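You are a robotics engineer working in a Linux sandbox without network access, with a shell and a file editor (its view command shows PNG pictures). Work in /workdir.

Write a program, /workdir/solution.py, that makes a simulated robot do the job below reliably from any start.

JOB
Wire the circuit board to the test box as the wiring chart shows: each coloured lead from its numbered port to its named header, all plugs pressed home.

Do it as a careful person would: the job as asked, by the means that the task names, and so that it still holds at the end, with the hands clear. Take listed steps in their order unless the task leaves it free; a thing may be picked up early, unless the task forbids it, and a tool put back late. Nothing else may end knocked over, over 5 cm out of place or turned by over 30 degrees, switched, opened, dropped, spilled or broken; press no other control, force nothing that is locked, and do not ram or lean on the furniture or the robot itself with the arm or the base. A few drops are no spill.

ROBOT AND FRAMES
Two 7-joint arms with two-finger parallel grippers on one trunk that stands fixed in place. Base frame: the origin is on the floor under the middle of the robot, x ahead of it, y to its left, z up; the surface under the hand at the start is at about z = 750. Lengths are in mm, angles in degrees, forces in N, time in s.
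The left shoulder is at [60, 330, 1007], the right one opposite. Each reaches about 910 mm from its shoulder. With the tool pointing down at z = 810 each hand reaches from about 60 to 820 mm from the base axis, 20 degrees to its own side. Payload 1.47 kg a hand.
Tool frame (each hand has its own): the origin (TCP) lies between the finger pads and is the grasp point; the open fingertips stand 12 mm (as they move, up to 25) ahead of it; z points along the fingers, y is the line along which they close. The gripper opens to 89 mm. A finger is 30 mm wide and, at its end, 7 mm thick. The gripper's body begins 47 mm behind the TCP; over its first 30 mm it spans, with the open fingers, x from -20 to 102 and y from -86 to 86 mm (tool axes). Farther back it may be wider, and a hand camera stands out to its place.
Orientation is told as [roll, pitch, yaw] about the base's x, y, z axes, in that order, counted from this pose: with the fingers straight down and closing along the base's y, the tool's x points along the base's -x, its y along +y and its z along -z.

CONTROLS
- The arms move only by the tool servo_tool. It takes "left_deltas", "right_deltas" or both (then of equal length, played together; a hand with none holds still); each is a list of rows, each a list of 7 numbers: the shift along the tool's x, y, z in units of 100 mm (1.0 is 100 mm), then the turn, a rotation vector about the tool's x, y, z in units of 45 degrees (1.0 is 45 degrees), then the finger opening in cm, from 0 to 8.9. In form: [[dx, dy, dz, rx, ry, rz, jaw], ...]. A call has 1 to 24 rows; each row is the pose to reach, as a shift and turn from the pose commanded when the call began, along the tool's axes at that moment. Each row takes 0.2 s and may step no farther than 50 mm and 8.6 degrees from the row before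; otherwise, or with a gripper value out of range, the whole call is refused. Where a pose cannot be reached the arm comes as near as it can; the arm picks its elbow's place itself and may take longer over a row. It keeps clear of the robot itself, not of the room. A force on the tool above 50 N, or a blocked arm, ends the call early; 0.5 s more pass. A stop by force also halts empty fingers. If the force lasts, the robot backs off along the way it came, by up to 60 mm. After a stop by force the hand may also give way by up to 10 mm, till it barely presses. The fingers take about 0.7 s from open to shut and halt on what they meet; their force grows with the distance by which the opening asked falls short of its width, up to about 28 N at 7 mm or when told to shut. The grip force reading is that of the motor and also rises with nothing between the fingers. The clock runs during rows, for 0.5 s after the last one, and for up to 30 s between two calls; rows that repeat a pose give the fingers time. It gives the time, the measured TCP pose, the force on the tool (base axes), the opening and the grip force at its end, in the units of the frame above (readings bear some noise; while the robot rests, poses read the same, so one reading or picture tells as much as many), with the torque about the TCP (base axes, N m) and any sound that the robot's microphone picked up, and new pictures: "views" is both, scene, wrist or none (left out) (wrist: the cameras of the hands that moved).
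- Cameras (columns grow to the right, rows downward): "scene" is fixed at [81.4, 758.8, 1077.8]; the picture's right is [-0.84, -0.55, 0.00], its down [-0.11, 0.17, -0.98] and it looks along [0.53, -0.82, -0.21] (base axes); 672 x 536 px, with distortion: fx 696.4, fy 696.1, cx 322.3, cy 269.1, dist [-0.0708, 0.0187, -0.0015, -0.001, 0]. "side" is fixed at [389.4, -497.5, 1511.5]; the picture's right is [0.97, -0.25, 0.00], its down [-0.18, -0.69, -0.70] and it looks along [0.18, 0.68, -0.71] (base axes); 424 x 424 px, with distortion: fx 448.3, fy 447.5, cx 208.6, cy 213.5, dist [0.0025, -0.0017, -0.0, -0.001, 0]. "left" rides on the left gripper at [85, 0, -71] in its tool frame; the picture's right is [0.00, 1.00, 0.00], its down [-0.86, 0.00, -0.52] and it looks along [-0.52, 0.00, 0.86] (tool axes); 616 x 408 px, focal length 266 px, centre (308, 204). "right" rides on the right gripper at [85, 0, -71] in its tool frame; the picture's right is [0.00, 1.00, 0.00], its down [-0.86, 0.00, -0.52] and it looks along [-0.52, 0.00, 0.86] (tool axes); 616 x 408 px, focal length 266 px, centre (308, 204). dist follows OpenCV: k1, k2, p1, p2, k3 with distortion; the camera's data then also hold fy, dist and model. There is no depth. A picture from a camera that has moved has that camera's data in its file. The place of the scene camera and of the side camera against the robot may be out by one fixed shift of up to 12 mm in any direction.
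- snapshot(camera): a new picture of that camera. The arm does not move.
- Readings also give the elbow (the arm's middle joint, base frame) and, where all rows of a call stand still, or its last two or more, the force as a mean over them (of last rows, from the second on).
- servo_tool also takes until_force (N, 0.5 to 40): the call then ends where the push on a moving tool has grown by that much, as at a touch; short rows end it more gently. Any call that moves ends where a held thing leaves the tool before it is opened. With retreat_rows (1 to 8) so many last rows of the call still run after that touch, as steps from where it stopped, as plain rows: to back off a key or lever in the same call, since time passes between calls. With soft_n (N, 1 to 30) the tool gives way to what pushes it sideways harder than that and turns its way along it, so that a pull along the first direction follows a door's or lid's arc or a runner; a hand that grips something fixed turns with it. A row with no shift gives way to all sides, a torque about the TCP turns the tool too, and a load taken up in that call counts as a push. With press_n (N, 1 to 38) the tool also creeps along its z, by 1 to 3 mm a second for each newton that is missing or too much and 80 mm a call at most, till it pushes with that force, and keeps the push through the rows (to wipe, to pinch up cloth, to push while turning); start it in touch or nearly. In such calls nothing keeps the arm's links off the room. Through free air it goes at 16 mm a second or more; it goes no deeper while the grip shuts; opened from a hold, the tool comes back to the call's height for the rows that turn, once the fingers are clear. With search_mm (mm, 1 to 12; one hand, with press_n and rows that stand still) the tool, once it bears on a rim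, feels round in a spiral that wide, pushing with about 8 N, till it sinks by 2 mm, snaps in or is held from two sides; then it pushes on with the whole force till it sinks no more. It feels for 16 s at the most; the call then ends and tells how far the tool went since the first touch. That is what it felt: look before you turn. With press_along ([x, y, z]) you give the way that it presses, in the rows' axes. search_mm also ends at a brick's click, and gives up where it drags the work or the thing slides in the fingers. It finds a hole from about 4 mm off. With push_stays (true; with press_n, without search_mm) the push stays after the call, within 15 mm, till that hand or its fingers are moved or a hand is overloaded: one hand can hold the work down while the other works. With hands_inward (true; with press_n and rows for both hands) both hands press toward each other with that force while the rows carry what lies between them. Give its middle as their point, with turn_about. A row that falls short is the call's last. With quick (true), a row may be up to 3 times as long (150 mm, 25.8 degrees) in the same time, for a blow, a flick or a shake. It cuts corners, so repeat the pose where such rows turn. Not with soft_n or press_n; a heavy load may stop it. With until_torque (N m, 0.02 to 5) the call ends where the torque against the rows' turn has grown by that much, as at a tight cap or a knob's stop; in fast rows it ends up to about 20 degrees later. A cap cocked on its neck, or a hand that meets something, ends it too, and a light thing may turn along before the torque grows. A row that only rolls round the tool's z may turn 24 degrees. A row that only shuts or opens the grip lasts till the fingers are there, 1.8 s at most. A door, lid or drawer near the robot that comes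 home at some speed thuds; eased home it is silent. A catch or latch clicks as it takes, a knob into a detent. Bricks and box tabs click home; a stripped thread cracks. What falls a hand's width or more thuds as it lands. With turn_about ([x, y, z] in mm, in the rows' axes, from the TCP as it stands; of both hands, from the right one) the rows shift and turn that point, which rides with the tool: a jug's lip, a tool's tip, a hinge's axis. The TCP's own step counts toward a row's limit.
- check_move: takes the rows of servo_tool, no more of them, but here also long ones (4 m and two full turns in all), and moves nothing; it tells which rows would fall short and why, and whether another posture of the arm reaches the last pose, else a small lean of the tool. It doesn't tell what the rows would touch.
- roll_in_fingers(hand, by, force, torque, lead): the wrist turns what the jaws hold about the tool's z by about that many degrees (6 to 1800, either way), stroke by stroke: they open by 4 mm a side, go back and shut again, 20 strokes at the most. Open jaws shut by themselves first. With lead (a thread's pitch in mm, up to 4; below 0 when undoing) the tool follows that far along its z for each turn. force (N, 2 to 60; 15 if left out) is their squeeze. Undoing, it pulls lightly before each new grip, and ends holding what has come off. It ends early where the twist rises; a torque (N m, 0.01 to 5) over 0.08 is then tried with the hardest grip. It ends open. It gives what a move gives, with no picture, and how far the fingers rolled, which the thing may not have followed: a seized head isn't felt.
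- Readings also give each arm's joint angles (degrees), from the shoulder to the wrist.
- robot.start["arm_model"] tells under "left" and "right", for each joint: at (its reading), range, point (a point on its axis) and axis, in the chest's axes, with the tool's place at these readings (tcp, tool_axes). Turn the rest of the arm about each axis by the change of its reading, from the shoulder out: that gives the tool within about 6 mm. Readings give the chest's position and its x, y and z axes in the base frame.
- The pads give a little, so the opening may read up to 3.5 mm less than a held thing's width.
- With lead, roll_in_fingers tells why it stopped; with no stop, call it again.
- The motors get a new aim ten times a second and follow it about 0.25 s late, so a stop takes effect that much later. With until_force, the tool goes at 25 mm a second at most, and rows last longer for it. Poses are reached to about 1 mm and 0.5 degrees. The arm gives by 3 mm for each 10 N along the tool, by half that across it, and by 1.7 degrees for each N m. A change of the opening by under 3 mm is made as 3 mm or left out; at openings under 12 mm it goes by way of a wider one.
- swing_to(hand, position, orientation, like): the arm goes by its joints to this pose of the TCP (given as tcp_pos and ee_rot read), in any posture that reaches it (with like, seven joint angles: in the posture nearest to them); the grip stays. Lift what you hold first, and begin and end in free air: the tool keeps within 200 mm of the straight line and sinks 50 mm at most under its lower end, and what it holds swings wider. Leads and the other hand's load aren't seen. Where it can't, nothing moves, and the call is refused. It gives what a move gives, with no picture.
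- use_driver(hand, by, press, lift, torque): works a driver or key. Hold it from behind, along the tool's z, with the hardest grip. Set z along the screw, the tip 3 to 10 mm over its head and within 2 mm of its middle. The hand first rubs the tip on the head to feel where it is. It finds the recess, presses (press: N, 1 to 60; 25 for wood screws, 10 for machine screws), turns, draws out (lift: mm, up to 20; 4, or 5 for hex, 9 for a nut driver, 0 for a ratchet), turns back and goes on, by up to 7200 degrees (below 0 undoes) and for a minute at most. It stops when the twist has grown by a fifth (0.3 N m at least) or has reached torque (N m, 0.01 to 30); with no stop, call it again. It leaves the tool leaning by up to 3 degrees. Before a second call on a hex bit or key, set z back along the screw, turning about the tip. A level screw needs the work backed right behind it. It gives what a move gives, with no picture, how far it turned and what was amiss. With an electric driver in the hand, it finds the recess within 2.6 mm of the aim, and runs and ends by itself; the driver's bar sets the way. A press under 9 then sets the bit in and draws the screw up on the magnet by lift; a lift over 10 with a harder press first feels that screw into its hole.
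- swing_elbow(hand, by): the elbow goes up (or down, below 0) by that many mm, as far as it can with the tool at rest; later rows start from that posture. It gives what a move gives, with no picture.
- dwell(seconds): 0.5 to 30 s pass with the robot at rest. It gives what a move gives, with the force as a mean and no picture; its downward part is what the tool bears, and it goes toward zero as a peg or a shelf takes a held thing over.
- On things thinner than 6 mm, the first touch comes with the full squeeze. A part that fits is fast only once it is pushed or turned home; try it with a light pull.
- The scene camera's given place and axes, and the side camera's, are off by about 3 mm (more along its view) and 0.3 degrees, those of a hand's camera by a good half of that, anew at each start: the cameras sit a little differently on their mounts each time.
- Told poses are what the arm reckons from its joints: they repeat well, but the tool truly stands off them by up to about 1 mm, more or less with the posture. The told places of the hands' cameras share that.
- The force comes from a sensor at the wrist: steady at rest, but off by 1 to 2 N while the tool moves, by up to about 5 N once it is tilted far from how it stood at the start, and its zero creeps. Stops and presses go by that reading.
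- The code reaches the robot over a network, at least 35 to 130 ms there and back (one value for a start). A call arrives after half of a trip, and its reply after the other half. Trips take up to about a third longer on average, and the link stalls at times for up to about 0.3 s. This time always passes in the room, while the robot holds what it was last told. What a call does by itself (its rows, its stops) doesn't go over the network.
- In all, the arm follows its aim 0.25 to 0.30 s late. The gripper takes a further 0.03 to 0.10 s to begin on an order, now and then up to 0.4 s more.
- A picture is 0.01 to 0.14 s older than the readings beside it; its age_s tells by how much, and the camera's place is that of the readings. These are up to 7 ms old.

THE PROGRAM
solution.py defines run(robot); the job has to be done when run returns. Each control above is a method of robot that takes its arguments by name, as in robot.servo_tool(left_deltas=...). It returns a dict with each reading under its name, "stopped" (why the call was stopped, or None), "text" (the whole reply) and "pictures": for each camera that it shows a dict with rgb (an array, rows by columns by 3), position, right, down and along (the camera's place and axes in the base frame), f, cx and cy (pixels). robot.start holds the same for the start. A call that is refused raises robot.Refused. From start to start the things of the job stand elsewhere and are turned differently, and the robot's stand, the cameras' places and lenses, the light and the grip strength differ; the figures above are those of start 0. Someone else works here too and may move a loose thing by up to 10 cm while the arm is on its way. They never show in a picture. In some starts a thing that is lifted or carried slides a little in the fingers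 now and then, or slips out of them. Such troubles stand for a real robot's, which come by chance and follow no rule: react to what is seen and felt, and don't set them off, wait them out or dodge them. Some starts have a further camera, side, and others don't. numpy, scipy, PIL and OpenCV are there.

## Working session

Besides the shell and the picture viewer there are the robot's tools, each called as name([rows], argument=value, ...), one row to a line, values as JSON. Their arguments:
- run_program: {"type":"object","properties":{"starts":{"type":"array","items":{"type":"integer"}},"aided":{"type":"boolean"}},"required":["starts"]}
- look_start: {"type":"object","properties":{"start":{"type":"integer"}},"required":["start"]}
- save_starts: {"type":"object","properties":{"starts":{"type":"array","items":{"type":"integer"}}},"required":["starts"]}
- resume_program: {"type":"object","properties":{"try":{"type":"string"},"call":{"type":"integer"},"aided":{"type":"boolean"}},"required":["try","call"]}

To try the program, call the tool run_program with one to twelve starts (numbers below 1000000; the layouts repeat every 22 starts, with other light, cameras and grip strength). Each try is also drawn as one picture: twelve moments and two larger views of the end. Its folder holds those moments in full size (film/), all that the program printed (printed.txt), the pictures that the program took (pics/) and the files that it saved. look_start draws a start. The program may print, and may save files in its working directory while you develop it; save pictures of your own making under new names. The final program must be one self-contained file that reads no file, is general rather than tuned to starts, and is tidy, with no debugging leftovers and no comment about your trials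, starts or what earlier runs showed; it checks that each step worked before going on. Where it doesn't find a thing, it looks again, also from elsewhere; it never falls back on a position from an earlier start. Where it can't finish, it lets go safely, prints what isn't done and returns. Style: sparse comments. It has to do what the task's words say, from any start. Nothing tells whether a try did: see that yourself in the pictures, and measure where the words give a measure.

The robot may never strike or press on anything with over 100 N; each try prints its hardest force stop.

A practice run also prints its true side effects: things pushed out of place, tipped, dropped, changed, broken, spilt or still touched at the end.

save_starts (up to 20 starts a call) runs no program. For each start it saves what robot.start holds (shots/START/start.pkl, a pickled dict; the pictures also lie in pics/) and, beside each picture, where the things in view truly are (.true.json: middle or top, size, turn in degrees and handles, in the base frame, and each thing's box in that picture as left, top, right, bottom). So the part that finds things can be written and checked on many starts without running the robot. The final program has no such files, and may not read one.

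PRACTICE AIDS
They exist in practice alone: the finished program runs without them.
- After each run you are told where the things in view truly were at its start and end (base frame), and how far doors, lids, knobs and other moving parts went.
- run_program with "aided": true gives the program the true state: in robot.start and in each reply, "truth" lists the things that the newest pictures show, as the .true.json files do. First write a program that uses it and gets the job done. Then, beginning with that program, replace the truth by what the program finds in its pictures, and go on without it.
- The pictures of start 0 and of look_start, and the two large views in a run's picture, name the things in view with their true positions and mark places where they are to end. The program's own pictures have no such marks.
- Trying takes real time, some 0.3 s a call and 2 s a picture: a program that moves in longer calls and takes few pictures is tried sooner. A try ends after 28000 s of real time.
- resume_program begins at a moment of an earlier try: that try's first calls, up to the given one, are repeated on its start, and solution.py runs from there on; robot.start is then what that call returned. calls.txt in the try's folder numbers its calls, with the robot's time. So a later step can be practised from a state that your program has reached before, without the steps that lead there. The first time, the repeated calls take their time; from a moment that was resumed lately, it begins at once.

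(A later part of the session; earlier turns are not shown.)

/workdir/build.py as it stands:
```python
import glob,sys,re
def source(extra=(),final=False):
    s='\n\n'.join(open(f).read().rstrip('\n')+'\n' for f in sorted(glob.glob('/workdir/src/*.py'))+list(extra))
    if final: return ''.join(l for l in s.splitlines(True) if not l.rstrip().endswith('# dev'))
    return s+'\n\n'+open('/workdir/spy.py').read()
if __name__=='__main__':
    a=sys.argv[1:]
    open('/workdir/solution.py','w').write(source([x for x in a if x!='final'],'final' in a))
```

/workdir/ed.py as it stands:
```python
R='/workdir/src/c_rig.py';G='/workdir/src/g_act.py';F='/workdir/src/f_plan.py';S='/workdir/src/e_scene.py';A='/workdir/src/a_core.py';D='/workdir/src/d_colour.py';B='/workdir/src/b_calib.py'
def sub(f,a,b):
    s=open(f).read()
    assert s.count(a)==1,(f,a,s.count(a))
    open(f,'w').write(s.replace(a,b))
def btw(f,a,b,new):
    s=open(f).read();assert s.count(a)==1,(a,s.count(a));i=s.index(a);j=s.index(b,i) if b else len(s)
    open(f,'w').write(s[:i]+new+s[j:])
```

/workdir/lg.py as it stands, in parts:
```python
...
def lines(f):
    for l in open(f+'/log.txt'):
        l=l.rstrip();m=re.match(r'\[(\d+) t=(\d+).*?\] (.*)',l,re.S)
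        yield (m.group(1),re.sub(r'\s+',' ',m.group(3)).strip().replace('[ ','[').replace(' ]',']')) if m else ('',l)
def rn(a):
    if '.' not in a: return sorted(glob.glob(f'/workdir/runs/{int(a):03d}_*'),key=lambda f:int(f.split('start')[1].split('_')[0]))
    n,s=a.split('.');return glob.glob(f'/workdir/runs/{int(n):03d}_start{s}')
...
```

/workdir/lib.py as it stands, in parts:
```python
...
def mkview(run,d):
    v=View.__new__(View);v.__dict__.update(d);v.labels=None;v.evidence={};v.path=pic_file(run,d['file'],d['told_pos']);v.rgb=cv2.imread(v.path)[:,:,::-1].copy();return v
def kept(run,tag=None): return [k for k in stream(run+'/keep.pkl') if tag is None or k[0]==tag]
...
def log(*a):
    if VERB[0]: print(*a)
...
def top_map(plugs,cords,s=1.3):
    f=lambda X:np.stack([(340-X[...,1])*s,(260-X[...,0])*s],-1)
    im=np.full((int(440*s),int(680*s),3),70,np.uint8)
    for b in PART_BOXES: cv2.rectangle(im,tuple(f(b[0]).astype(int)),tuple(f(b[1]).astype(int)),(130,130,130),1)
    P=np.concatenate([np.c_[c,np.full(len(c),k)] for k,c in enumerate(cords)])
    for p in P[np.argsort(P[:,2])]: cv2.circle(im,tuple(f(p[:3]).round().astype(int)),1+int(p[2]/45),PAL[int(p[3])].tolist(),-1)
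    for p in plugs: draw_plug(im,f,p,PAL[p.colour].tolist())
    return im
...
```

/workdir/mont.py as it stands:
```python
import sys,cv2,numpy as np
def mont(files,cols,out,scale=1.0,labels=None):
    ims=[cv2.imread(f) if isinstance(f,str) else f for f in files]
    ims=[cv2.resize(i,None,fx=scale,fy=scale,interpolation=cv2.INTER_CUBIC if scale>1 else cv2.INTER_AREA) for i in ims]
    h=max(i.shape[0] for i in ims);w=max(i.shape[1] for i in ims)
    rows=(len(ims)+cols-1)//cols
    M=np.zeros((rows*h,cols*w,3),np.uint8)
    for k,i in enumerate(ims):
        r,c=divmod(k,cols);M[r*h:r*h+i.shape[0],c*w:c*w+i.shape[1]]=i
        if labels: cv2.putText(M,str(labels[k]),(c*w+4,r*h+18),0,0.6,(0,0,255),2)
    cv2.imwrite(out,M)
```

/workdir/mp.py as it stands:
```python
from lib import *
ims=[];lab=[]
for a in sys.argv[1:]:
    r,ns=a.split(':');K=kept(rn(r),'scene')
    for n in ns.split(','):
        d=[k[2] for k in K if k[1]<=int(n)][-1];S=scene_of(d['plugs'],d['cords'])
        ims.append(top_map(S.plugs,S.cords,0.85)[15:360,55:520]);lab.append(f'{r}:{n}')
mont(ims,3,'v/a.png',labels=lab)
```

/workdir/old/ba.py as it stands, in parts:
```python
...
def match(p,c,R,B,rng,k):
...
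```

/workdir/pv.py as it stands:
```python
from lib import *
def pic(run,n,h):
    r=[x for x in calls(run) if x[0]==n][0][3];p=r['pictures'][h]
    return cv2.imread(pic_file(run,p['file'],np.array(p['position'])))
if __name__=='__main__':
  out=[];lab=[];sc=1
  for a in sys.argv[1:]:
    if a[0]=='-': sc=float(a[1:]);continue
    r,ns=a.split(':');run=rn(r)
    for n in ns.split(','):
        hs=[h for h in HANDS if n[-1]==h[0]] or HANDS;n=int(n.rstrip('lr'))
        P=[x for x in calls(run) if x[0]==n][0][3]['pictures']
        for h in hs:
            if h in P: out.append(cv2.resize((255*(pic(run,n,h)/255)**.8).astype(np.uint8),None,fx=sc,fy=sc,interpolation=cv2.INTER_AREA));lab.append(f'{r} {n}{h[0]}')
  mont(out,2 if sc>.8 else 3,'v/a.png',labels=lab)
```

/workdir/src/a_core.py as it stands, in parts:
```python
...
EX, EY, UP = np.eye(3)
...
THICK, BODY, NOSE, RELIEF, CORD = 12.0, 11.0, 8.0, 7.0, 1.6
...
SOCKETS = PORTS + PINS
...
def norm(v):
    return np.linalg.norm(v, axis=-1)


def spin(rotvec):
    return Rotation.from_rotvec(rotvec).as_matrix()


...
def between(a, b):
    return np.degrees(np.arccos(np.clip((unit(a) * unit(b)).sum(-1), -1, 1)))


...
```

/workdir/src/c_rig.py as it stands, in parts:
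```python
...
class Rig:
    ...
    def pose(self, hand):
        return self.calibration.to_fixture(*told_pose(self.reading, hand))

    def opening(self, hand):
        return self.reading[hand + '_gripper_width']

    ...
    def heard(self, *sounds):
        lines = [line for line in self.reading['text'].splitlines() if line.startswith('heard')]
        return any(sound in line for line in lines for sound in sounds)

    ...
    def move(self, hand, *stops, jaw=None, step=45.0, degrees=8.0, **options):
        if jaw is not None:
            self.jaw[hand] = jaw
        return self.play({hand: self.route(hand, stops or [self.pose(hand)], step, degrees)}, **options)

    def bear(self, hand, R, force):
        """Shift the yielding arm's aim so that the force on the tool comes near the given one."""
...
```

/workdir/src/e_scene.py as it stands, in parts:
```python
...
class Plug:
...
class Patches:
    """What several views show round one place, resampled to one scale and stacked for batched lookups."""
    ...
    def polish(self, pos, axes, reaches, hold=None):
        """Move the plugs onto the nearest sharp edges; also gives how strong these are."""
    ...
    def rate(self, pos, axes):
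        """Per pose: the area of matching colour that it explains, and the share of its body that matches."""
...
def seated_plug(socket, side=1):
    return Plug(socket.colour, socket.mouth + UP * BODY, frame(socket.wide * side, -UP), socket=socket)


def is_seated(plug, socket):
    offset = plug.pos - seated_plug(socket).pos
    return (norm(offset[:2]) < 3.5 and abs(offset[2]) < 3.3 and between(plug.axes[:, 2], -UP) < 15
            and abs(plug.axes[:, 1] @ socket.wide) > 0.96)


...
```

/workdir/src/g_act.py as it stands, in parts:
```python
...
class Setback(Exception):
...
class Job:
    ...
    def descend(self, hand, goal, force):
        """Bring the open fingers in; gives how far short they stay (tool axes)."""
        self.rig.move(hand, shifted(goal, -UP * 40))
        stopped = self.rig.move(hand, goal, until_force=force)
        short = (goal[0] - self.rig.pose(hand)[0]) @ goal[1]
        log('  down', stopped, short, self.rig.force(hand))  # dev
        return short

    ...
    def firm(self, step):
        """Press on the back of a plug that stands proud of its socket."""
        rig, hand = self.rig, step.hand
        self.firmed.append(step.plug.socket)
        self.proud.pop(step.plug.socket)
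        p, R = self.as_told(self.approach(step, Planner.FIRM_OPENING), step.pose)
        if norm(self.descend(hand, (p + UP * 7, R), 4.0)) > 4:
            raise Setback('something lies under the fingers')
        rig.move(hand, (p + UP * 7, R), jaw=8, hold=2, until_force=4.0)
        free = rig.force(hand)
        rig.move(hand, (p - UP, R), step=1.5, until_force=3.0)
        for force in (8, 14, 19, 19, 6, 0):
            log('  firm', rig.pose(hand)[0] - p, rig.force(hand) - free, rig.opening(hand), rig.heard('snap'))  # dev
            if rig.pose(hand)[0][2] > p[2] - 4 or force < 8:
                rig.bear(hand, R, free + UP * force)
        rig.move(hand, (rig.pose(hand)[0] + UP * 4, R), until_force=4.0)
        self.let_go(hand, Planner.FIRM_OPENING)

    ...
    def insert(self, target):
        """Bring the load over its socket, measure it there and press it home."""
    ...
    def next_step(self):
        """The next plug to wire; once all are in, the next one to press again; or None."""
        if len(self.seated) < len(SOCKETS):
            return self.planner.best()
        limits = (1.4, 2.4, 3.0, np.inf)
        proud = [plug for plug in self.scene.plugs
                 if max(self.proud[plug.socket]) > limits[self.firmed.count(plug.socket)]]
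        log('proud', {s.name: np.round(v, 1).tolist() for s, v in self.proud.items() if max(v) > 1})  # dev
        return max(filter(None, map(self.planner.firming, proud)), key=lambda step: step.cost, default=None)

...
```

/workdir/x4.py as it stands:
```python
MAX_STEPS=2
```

View /workdir/v/a.png

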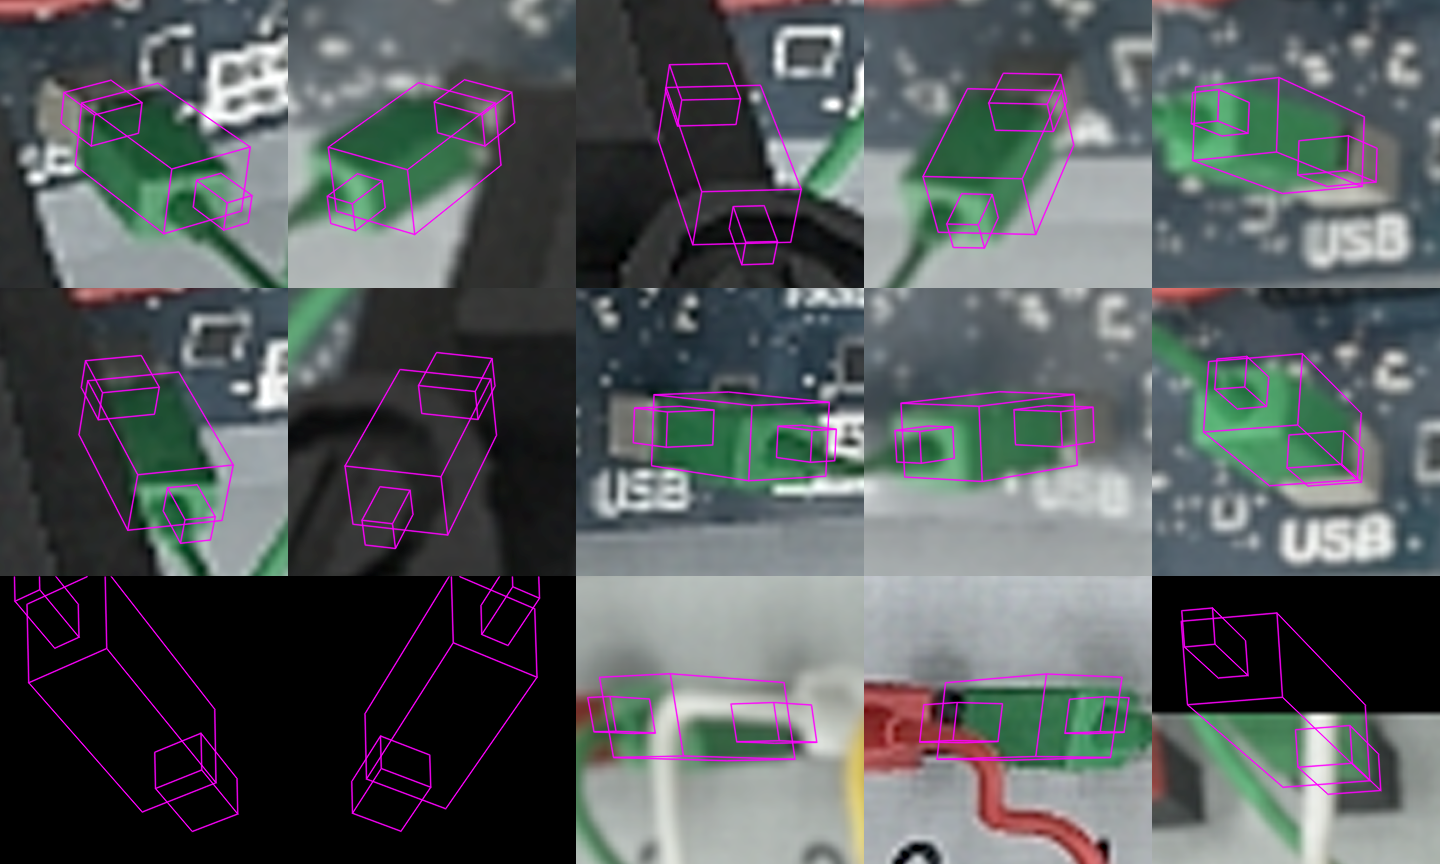

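```bash
cd /workdir && cat > t34.py <<'E'
from lib import *
import lg,re
for a in sys.argv[1:]:
  for run in lg.rn(a):
    hist={};pops=[];prev=set();last=0
    for n,b in lg.lines(run):
        if 'POP' in b: pops.append(int(n))
        m=re.match(r'seated\? (port \d|\w+) \[(.*?)\] (\S+) (\S+)',b)
        if m:
            v=np.array(m.group(2).split(),float);hist.setdefault(m.group(1),[]).append((int(n),v[2]+norm(v[:2])+float(m.group(3))/8,float(m.group(4))))
        m=re.match(r'survey \[.*?\] (\d+) \[(.*)\]',b)
        if m:
            out=set(re.findall(r"'(.*?)'",m.group(2)))
            for s in out-prev: print(run[-2:],n,s,'pop' if any(last<p<=int(n) for p in pops) else 'silent',' '.join(f'{x:.1f}/{f:.1f}' for _,x,f in hist.get(s,[])[-5:]))
            prev=out;last=int(n)
E
python t34.py 15 14 13 2>&1 | cut -c1-120
```

```text
44 267 POWER pop 1.7/0.5 0.7/0.5 3.8/0.7
44 267 USB pop 0.4/0.8 0.5/0.8 0.4/0.7 0.4/0.7 1.3/-0.7
47 386 FAN silent 2.8/0.6 2.9/0.7 4.1/0.8 3.4/0.8 3.8/0.8
47 724 FAN pop 1.4/0.7 1.3/0.8 1.4/0.7 1.5/0.8 0.9/-0.9
47 765 SERIAL pop 0.1/0.8 -0.3/0.8 0.2/0.8 -0.1/0.7 0.7/-0.5
47 1068 SERIAL pop 0.3/0.8 0.3/0.7 0.2/0.8 0.3/0.7 1.3/-0.6
47 1068 USB pop 0.9/0.3 0.9/0.6 1.2/0.5 0.9/0.6 1.0/-0.9
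47 1068 CPU pop 0.6/0.7 0.7/0.6 0.3/0.6 1.7/0.3 0.7/-0.9
48 767 POWER pop 3.3/0.8 3.8/0.8 2.5/0.5 3.6/0.7 1.0/-0.9
48 767 port 3 pop 0.1/0.9 0.2/0.9 -0.2/0.9 0.2/0.8 2.7/-0.4
48 889 FAN pop 0.7/0.3 0.9/0.3 1.0/0.3 0.9/0.3 0.7/-0.2
51 690 USB silent 2.9/0.6 3.3/0.6 2.7/0.4 2.8/0.6 3.4/0.5
51 1075 SERIAL silent 3.8/0.6 3.0/0.5 2.4/0.6 2.9/0.5 3.8/0.6
51 1151 port 4 pop 1.6/0.7 2.4/0.7 3.1/0.7 2.7/0.7 1.1/-0.8
53 238 FAN silent 1.2/0.8 1.2/0.7 1.3/0.8 1.1/0.8 4.5/0.8
53 441 SERIAL pop 0.4/0.7 0.6/0.6 0.4/0.8 0.5/0.6 1.0/-0.9
53 481 FAN pop 1.6/0.8 1.3/0.8 1.3/0.8 1.5/0.8 1.0/-0.8
54 164 USB pop -0.2/-0.9
54 810 PANEL pop 0.3/0.9 1.4/0.9 0.8/0.8 1.0/0.8 0.1/-0.9
55 370 POWER pop 0.4/0.9 0.5/0.9 0.5/0.9 0.1/0.9 2.4/-0.9
55 748 FAN pop 2.5/0.9 2.3/0.7 2.7/0.2 2.5/0.4 1.0/-0.8
Traceback (most recent call last):
  File "/workdir/t34.py", line 6, in <module>
    for n,b in lg.lines(run):
               ~~~~~~~~^^^^^
  File "/workdir/lg.py", line 3, in lines
    for l in open(f+'/log.txt'):
             ~~~~^^^^^^^^^^^^^^
FileNotFoundError: [Errno 2] No such file or directory: '/workdir/runs/013_start7/log.txt'
```

```bash
cd /workdir && cat > /tmp/e3.py <<'E'
import sys; sys.path.insert(0,'/workdir')
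from ed import *
btw(S,"def is_seated","def find_plugs",'''def is_seated(plug, socket):
    offset = plug.pos - seated_plug(socket).pos
    return (norm(offset[:2]) < 5 and abs(offset[2]) < 3.6 and between(plug.axes[:, 2], -UP) < 19
            and abs(plug.axes[:, 1] @ socket.wide) > 0.93)


def as_seated(seen, socket):
    """The plug in its socket; its doubt tells how far it seems to lean or stand proud."""
    plug = seated_plug(socket)
    offset = seen.pos - plug.pos
    plug.doubt = offset[2] + norm(offset[:2]) + between(seen.axes[:, 2], -UP) / 8 if seen.fit > 0.45 else 2.2
    return plug


def fit_seated(views, socket):
    """The pose of the plug in this socket, upright or leaning on the rim."""
    plug = seated_plug(socket)
    patches = Patches(views, socket.colour, plug.pos)
    if patches.count < 2:
        return plug
    leans = np.array([0 * EX, EX, -EX, EY, -EY]) * 0.19
    axes = plug.axes @ spin(leans)
    pos = socket.mouth - axes[:, :, 2] * BODY + UP * norm(leans)[:, None] * 7
    pos, axes, sharpness = patches.polish(pos, axes, (2, 1.6, 1.2, 1.2))
    gain, fit = patches.rate(pos, axes)
    k = ((gain + 5 * sharpness) / patches.weights.sum() - 2 * between(axes[:, :, 2], -UP)).argmax()
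    return Plug(socket.colour, pos[k], axes[k], fit[k])


''')
btw(S,"        plug = seated_plug(socket)\n        patches = Patches(views, colour, plug.pos)","        if seen.fit > -0.2",'''        seen = fit_seated(views, socket)
        log('   seated?', socket.name, seen.pos - seated_plug(socket).pos, between(seen.axes[:, 2], -UP), seen.fit)  # dev
''')
E
python /tmp/e3.py; export OMP_NUM_THREADS=1 OPENBLAS_NUM_THREADS=1; cat > t35.py <<'E'
from lib import *
for a in sys.argv[1:]:
    r,lo,hi=a.split(':');run=rn(r);H={}
    for _,n,d in kept(run,'scene'):
        if not int(lo)<=n<=int(hi): continue
        V=[mkview(run,v) for v in d['views']]
        for s in SOCKETS:
            if any(p['socket']==s.name for p in d['plugs']):
                p=fit_seated(V,s);o=p.pos-seated_plug(s).pos
                H.setdefault(s.name,[]).append(f"{o[2]+norm(o[:2])+between(p.axes[:,2],-UP)/8:.1f}/{between(p.axes[:,2],-UP):.0f}"+'?'*bool(p.fit<.45))
    for s,h in H.items(): print(r,s,' '.join(h),flush=True)
E
(python t35.py 16.50:0:200 15.44:480:900 > v/o1.txt 2>&1 &  python t35.py 15.52:460:900 15.46:480:650 > v/o2.txt 2>&1; wait); cat v/o1.txt v/o2.txt
```

```text
16.50 POWER 0.5/3 0.9/2 0.7/3 1.2/3 0.5/3 0.8/1 0.5/3
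16.50 USB 6.2/14 5.7/13 2.9/6 2.4/6 2.8/5 2.1/4 2.3/4
16.50 SERIAL 0.3/2 0.5/1 0.1/1 0.8/1 0.6/1 0.8/1 0.6/1
16.50 FAN 0.8/1 1.4/1 0.8/1
16.50 PANEL 2.0/4 1.1/4
15.44 port 2 0.5/1 0.4/2 0.5/2 0.2/2 0.6/2 0.2/2 0.4/1 0.2/2 0.3/2 0.3/2 0.2/1 0.5/2 0.7/3 0.0/0 0.7/3 0.1/1 1.0/3 0.2/1 0.5/2 0.4/1
15.44 port 5 0.1/1 0.5/1 -0.0/0 0.4/1 3.2/8 3.0/6 3.5/9 3.2/6 3.1/8 3.0/6 3.1/7 2.9/5 2.2/5 2.6/4 2.3/5 2.7/4 2.4/5 2.5/4 2.2/5 2.4/4
15.44 FAN 2.4/2? 2.2/3? 1.7/1? 1.7/4? 1.3/2? 1.5/3? 2.7/6 3.4/6 2.9/6 3.4/5 2.8/6 2.8/5 2.2/3 3.0/4 2.4/5 2.7/4? 2.3/4? 3.3/5 2.5/4? 2.8/6
15.44 POWER 4.4/10 4.1/9 4.0/9 4.1/9 3.9/9 4.1/10 3.9/8 4.0/9 3.6/9 4.0/8 3.7/8 3.9/8 3.5/8 3.7/8 3.6/7 3.9/7 3.7/7 3.9/7 3.4/8 2.7/3
15.44 USB 0.5/1 0.3/0 0.4/2 0.7/1 0.3/1 0.7/1 0.6/1 0.9/1 0.6/1 0.5/1 0.6/1 0.7/1 0.9/2 0.3/1 0.7/2 0.2/1 0.6/1 0.4/2 0.7/1 0.5/1
15.44 SERIAL 0.9/4 1.0/4 1.2/5 0.7/4 0.9/4 0.8/4 0.9/4 1.1/4 1.0/4 1.0/4 1.0/4 1.1/4 1.0/4 0.9/5 0.9/5 1.0/5 1.0/4 1.1/5 1.1/4 0.8/5
15.44 CPU 0.2/1 0.3/2 0.1/1 0.2/0 0.1/1 0.1/0 1.1/4 0.7/2 0.7/4 0.8/3 0.8/4 0.4/1 1.4/4 1.6/4 1.4/5 1.3/4 1.3/4 1.3/2 1.5/4 1.5/3
15.44 PANEL 1.6/3 2.5/4 1.8/4 1.9/3 1.7/3 2.1/5 2.0/2 1.8/3 1.7/2 2.1/2 1.7/3 2.3/5 3.3/6 2.5/3 3.6/6 2.5/4 1.8/2 2.2/4 3.5/6 2.3/4
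15.44 port 1 -0.7/2 0.2/3 -0.6/3 0.2/3 -0.5/2 0.2/3 -0.6/2 0.2/2 -0.5/2 0.2/2 -0.6/2 0.3/2 -0.7/2 0.1/2 -0.6/2 0.1/2 -0.6/2 0.1/2
15.44 port 3 -0.2/1 0.3/2 -0.2/1 0.2/1 -0.2/1 2.4/3 7.2/15 8.1/14 7.1/15 7.0/5 7.2/14 8.2/14 7.2/15 7.4/15
15.44 port 6 -0.5/0 0.2/1 -0.7/1 0.4/2 -0.7/1 0.2/1 -0.8/1 0.1/1 -0.6/1 0.5/1
15.44 port 4 0.2/1
15.52 port 1 -0.4/2 -0.0/2 -0.1/2 0.6/2 0.2/2 -0.2/1 -0.2/2 -0.1/1 -0.3/1 0.0/2 -0.3/2 -0.3/1 -0.2/2 0.2/2 -0.1/1 -0.2/1 -0.2/1 0.1/1 -0.2/1
15.52 port 2 -0.3/1 0.0/1 0.3/2 -0.2/1 0.3/2 0.5/2 0.4/2 0.1/2 3.1/7 2.7/7 2.5/6 2.9/9 2.3/6 2.4/7 2.6/6 2.1/6 2.3/6 2.0/5 2.1/6
15.52 FAN 1.7/3 1.1/3 1.1/1 1.1/2 1.3/2 1.0/1 1.3/1 0.7/2 1.2/1 1.1/2 1.4/2 0.9/1 1.0/2 0.9/2 1.2/1 0.5/2? 1.0/0 1.3/2 1.4/1
15.52 USB 0.6/2 0.3/1 0.4/1 0.2/0 1.0/1 0.1/2 0.7/1 -0.0/0 0.7/1 0.3/1 0.5/1 0.3/2 0.6/1 0.2/0 0.7/1 0.2/1 0.6/1 0.5/1 0.6/1
15.52 SERIAL 0.9/3 0.4/2 0.7/3 0.6/3 0.6/2 0.1/1 0.6/2 0.5/2 0.6/3 0.3/2 0.6/3 0.1/2 0.7/3 0.3/2 0.7/3 0.4/2 0.8/3 0.5/2 0.7/3
15.52 CPU 0.2/0 0.2/2 0.3/1 0.5/2 0.7/2 0.1/1 0.6/2 0.3/1 -0.0/1 0.2/3 0.3/2 0.2/1 0.4/0 0.1/2 0.5/1 0.0/2 0.4/1 0.2/2 0.4/0
15.52 PANEL -0.2/1 0.6/2 -0.2/1 0.7/2 0.5/1 1.1/3 0.4/1 0.9/2 0.5/2 1.0/1 0.6/2 0.8/1 0.4/1 0.9/2 0.4/1 0.9/2 0.4/1 0.7/2 -0.0/2
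15.52 port 5 0.4/1 -0.0/1 0.5/1 0.2/1 0.4/1 0.0/1 0.8/1 1.1/4 2.0/4 1.0/3 1.8/4 1.3/3 1.8/4 1.5/4 1.8/5 1.0/3 2.0/4
15.52 POWER 0.8/2 0.8/1 1.1/1 0.9/1 1.1/1 1.1/1 1.3/1 0.6/2 1.0/1 1.3/0 0.8/2 1.2/1 0.9/3 1.4/2 1.2/4?
15.52 port 6 -0.7/1 0.3/1 -0.3/1 0.3/1 -0.2/2 0.3/1 -0.4/2 0.5/1
15.52 port 4 0.1/2 -0.2/1 0.2/1
15.52 port 3 -0.2/0
15.46 port 3 6.3/10 5.9/10 6.2/10 6.2/10 5.8/9 6.0/11 5.8/10 6.0/11
15.46 port 4 0.7/1 0.5/1 0.9/1 0.5/1 0.3/2 0.1/1 0.3/1 0.4/2
15.46 port 5 0.7/2 -0.3/0 0.4/2 0.3/2 0.2/2 -0.3/0 0.3/2 -0.2/0
15.46 FAN 2.2/2 2.0/3 2.6/4 2.2/4 2.1/3 1.8/3 2.0/3 1.8/3
15.46 POWER 0.5/2 0.6/2 1.0/0 0.7/2 0.6/1 1.1/3 1.1/2 0.7/3
15.46 USB 0.2/1 0.2/2 0.8/1 0.7/1 0.6/1 0.7/1 0.7/0 0.6/1
15.46 SERIAL 0.4/2 0.2/1 0.9/3 0.4/2 1.3/4 0.1/2 1.0/4 0.1/2
15.46 CPU 1.2/4 1.3/3 1.4/3 0.2/0 0.5/1 0.6/1 0.7/0 -0.2/1
15.46 PANEL 0.5/2 0.5/2 0.8/5 1.1/4 2.3/4 1.0/4 0.4/5 0.9/4
15.46 port 2 2.5/7 1.8/5 2.6/6 1.8/6 2.4/7
15.46 port 1 0.4/3 -0.4/2 0.3/3 -0.3/2
```

```bash
cd /workdir && cat > /tmp/e4.py <<'E'
import sys; sys.path.insert(0,'/workdir')
from ed import *
btw(G,"        if norm(self.descend(hand, (p + UP * 7, R), 4.0)) > 4:","        rig.move(hand, (rig.pose(hand)[0] + UP * 4, R), until_force=4.0)",'''        if norm(self.descend(hand, (p + UP * 5.5, R), 4.0)) > 4:
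            raise Setback('something lies under the fingers')
        free = rig.force(hand)
        rig.move(hand, (p + UP * 5.5, R), jaw=8, hold=3)
        rig.move(hand, (p - UP, R), step=1.5, until_force=3.0)
        for force in (8, 14, 20, 20, 20, 20, 20, 20):
            height = rig.pose(hand)[0][2] - p[2]
            log('  firm', rig.pose(hand)[0] - p, rig.force(hand) - free, rig.opening(hand), rig.heard('snap'))  # dev
            if height < -4 or (height < 0.3 and norm(rig.force(hand) - free - UP * 20) < 3):
                break
            rig.bear(hand, R, free + UP * force)
        for force in (6, 0):
            rig.bear(hand, R, free + UP * force)
''')
sub(G,"limits = (1.4, 2.4, 3.0, np.inf)","limits = (1.9, 3.2, 4.5, np.inf)")
sub(G,"if max(self.proud[plug.socket]) > limits","if np.mean(self.proud[plug.socket]) > limits")
sub('/workdir/mp.py',"top_map(S.plugs,S.cords,0.85)[15:360,55:520]","top_map(S.plugs,S.cords,0.8)[10:345]")
E
python /tmp/e4.py; python mp.py 16.50:71,98,161,177
```

```text
(no output)
```

View /workdir/v/a.png

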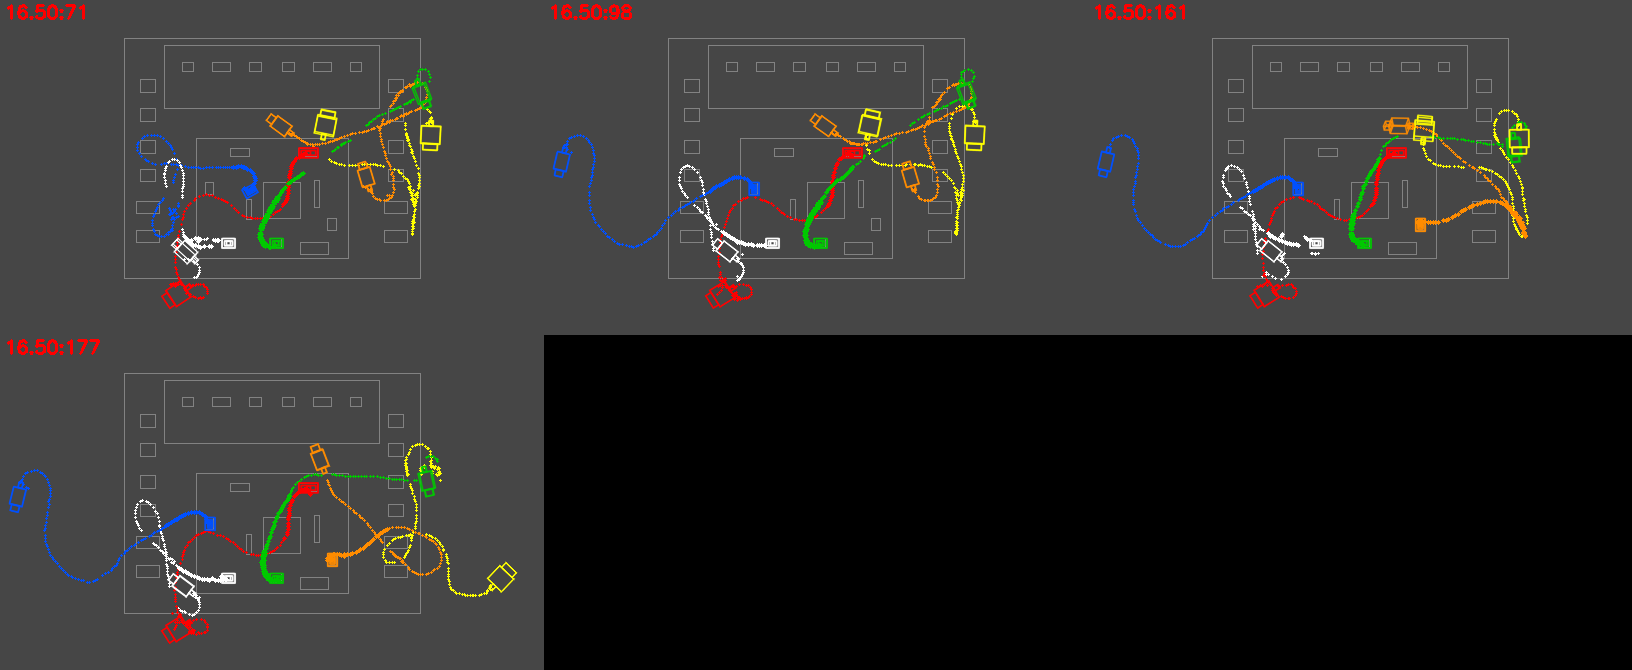

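```bash
cd /workdir && python pv.py 16.50:108,121,131; ls runs/016_start50/film
```

```text
00_0s.png
01_31s.png
02_66s.png
03_101s.png
04_140s.png
05_177s.png
06_248s.png
07_315s.png
08_393s.png
09_490s.png
10_649s.png
11_770s.png
```

View /workdir/v/a.png

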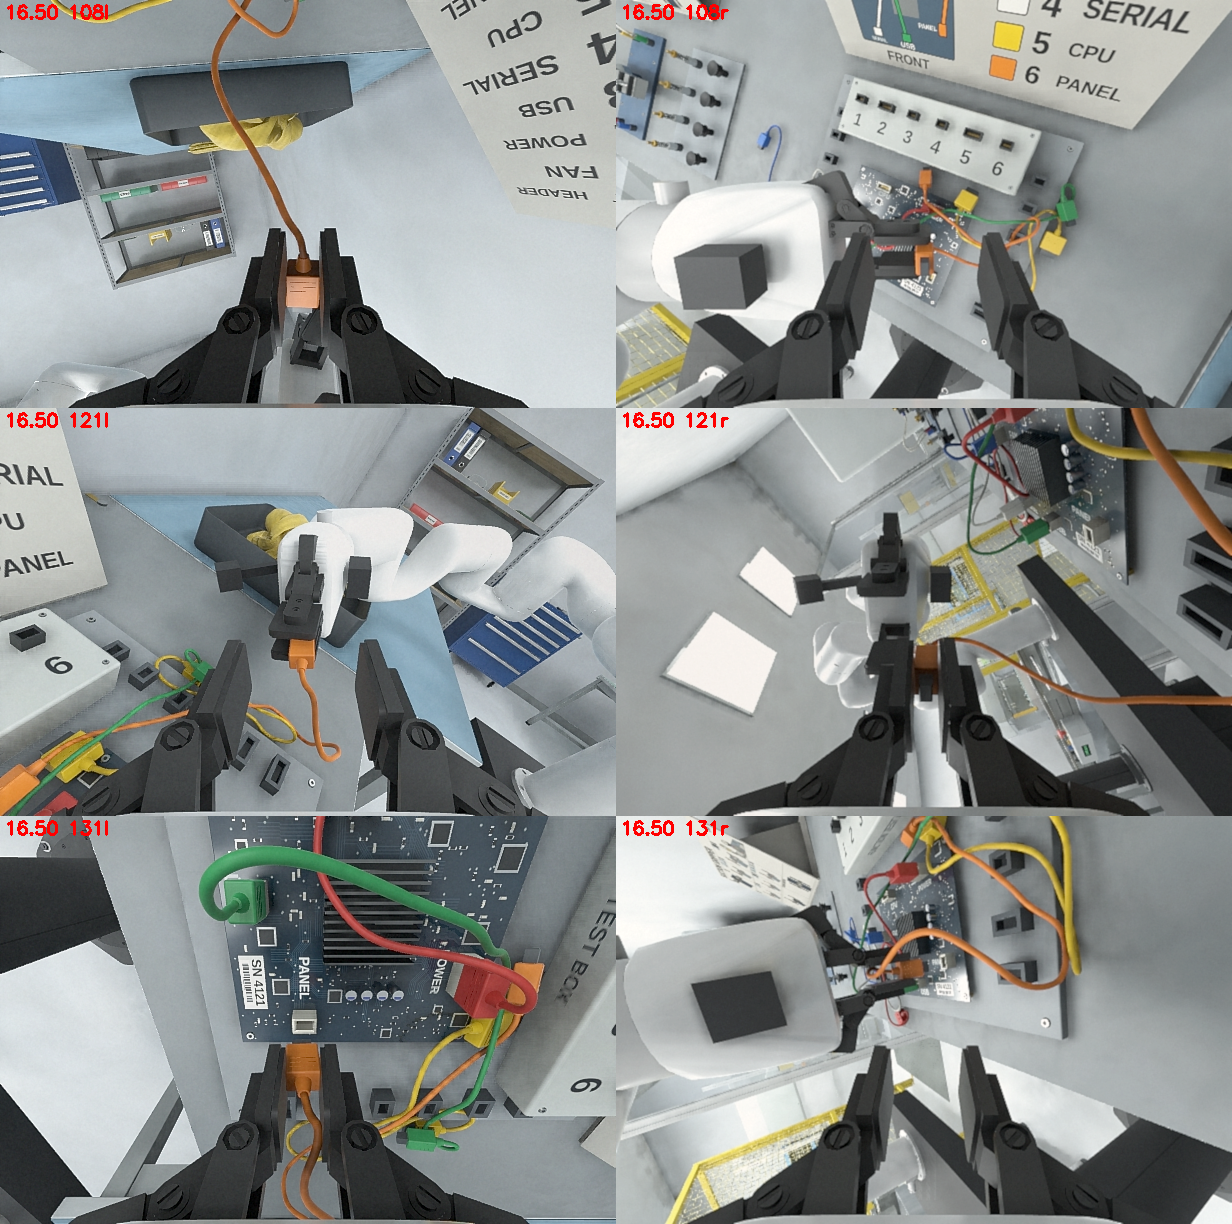

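```bash
cd /workdir && echo "MAX_STEPS=42" > x4.py && python build.py x4.py && python -c "import ast;ast.parse(open('solution.py').read())"
```

```text
(no output)
```

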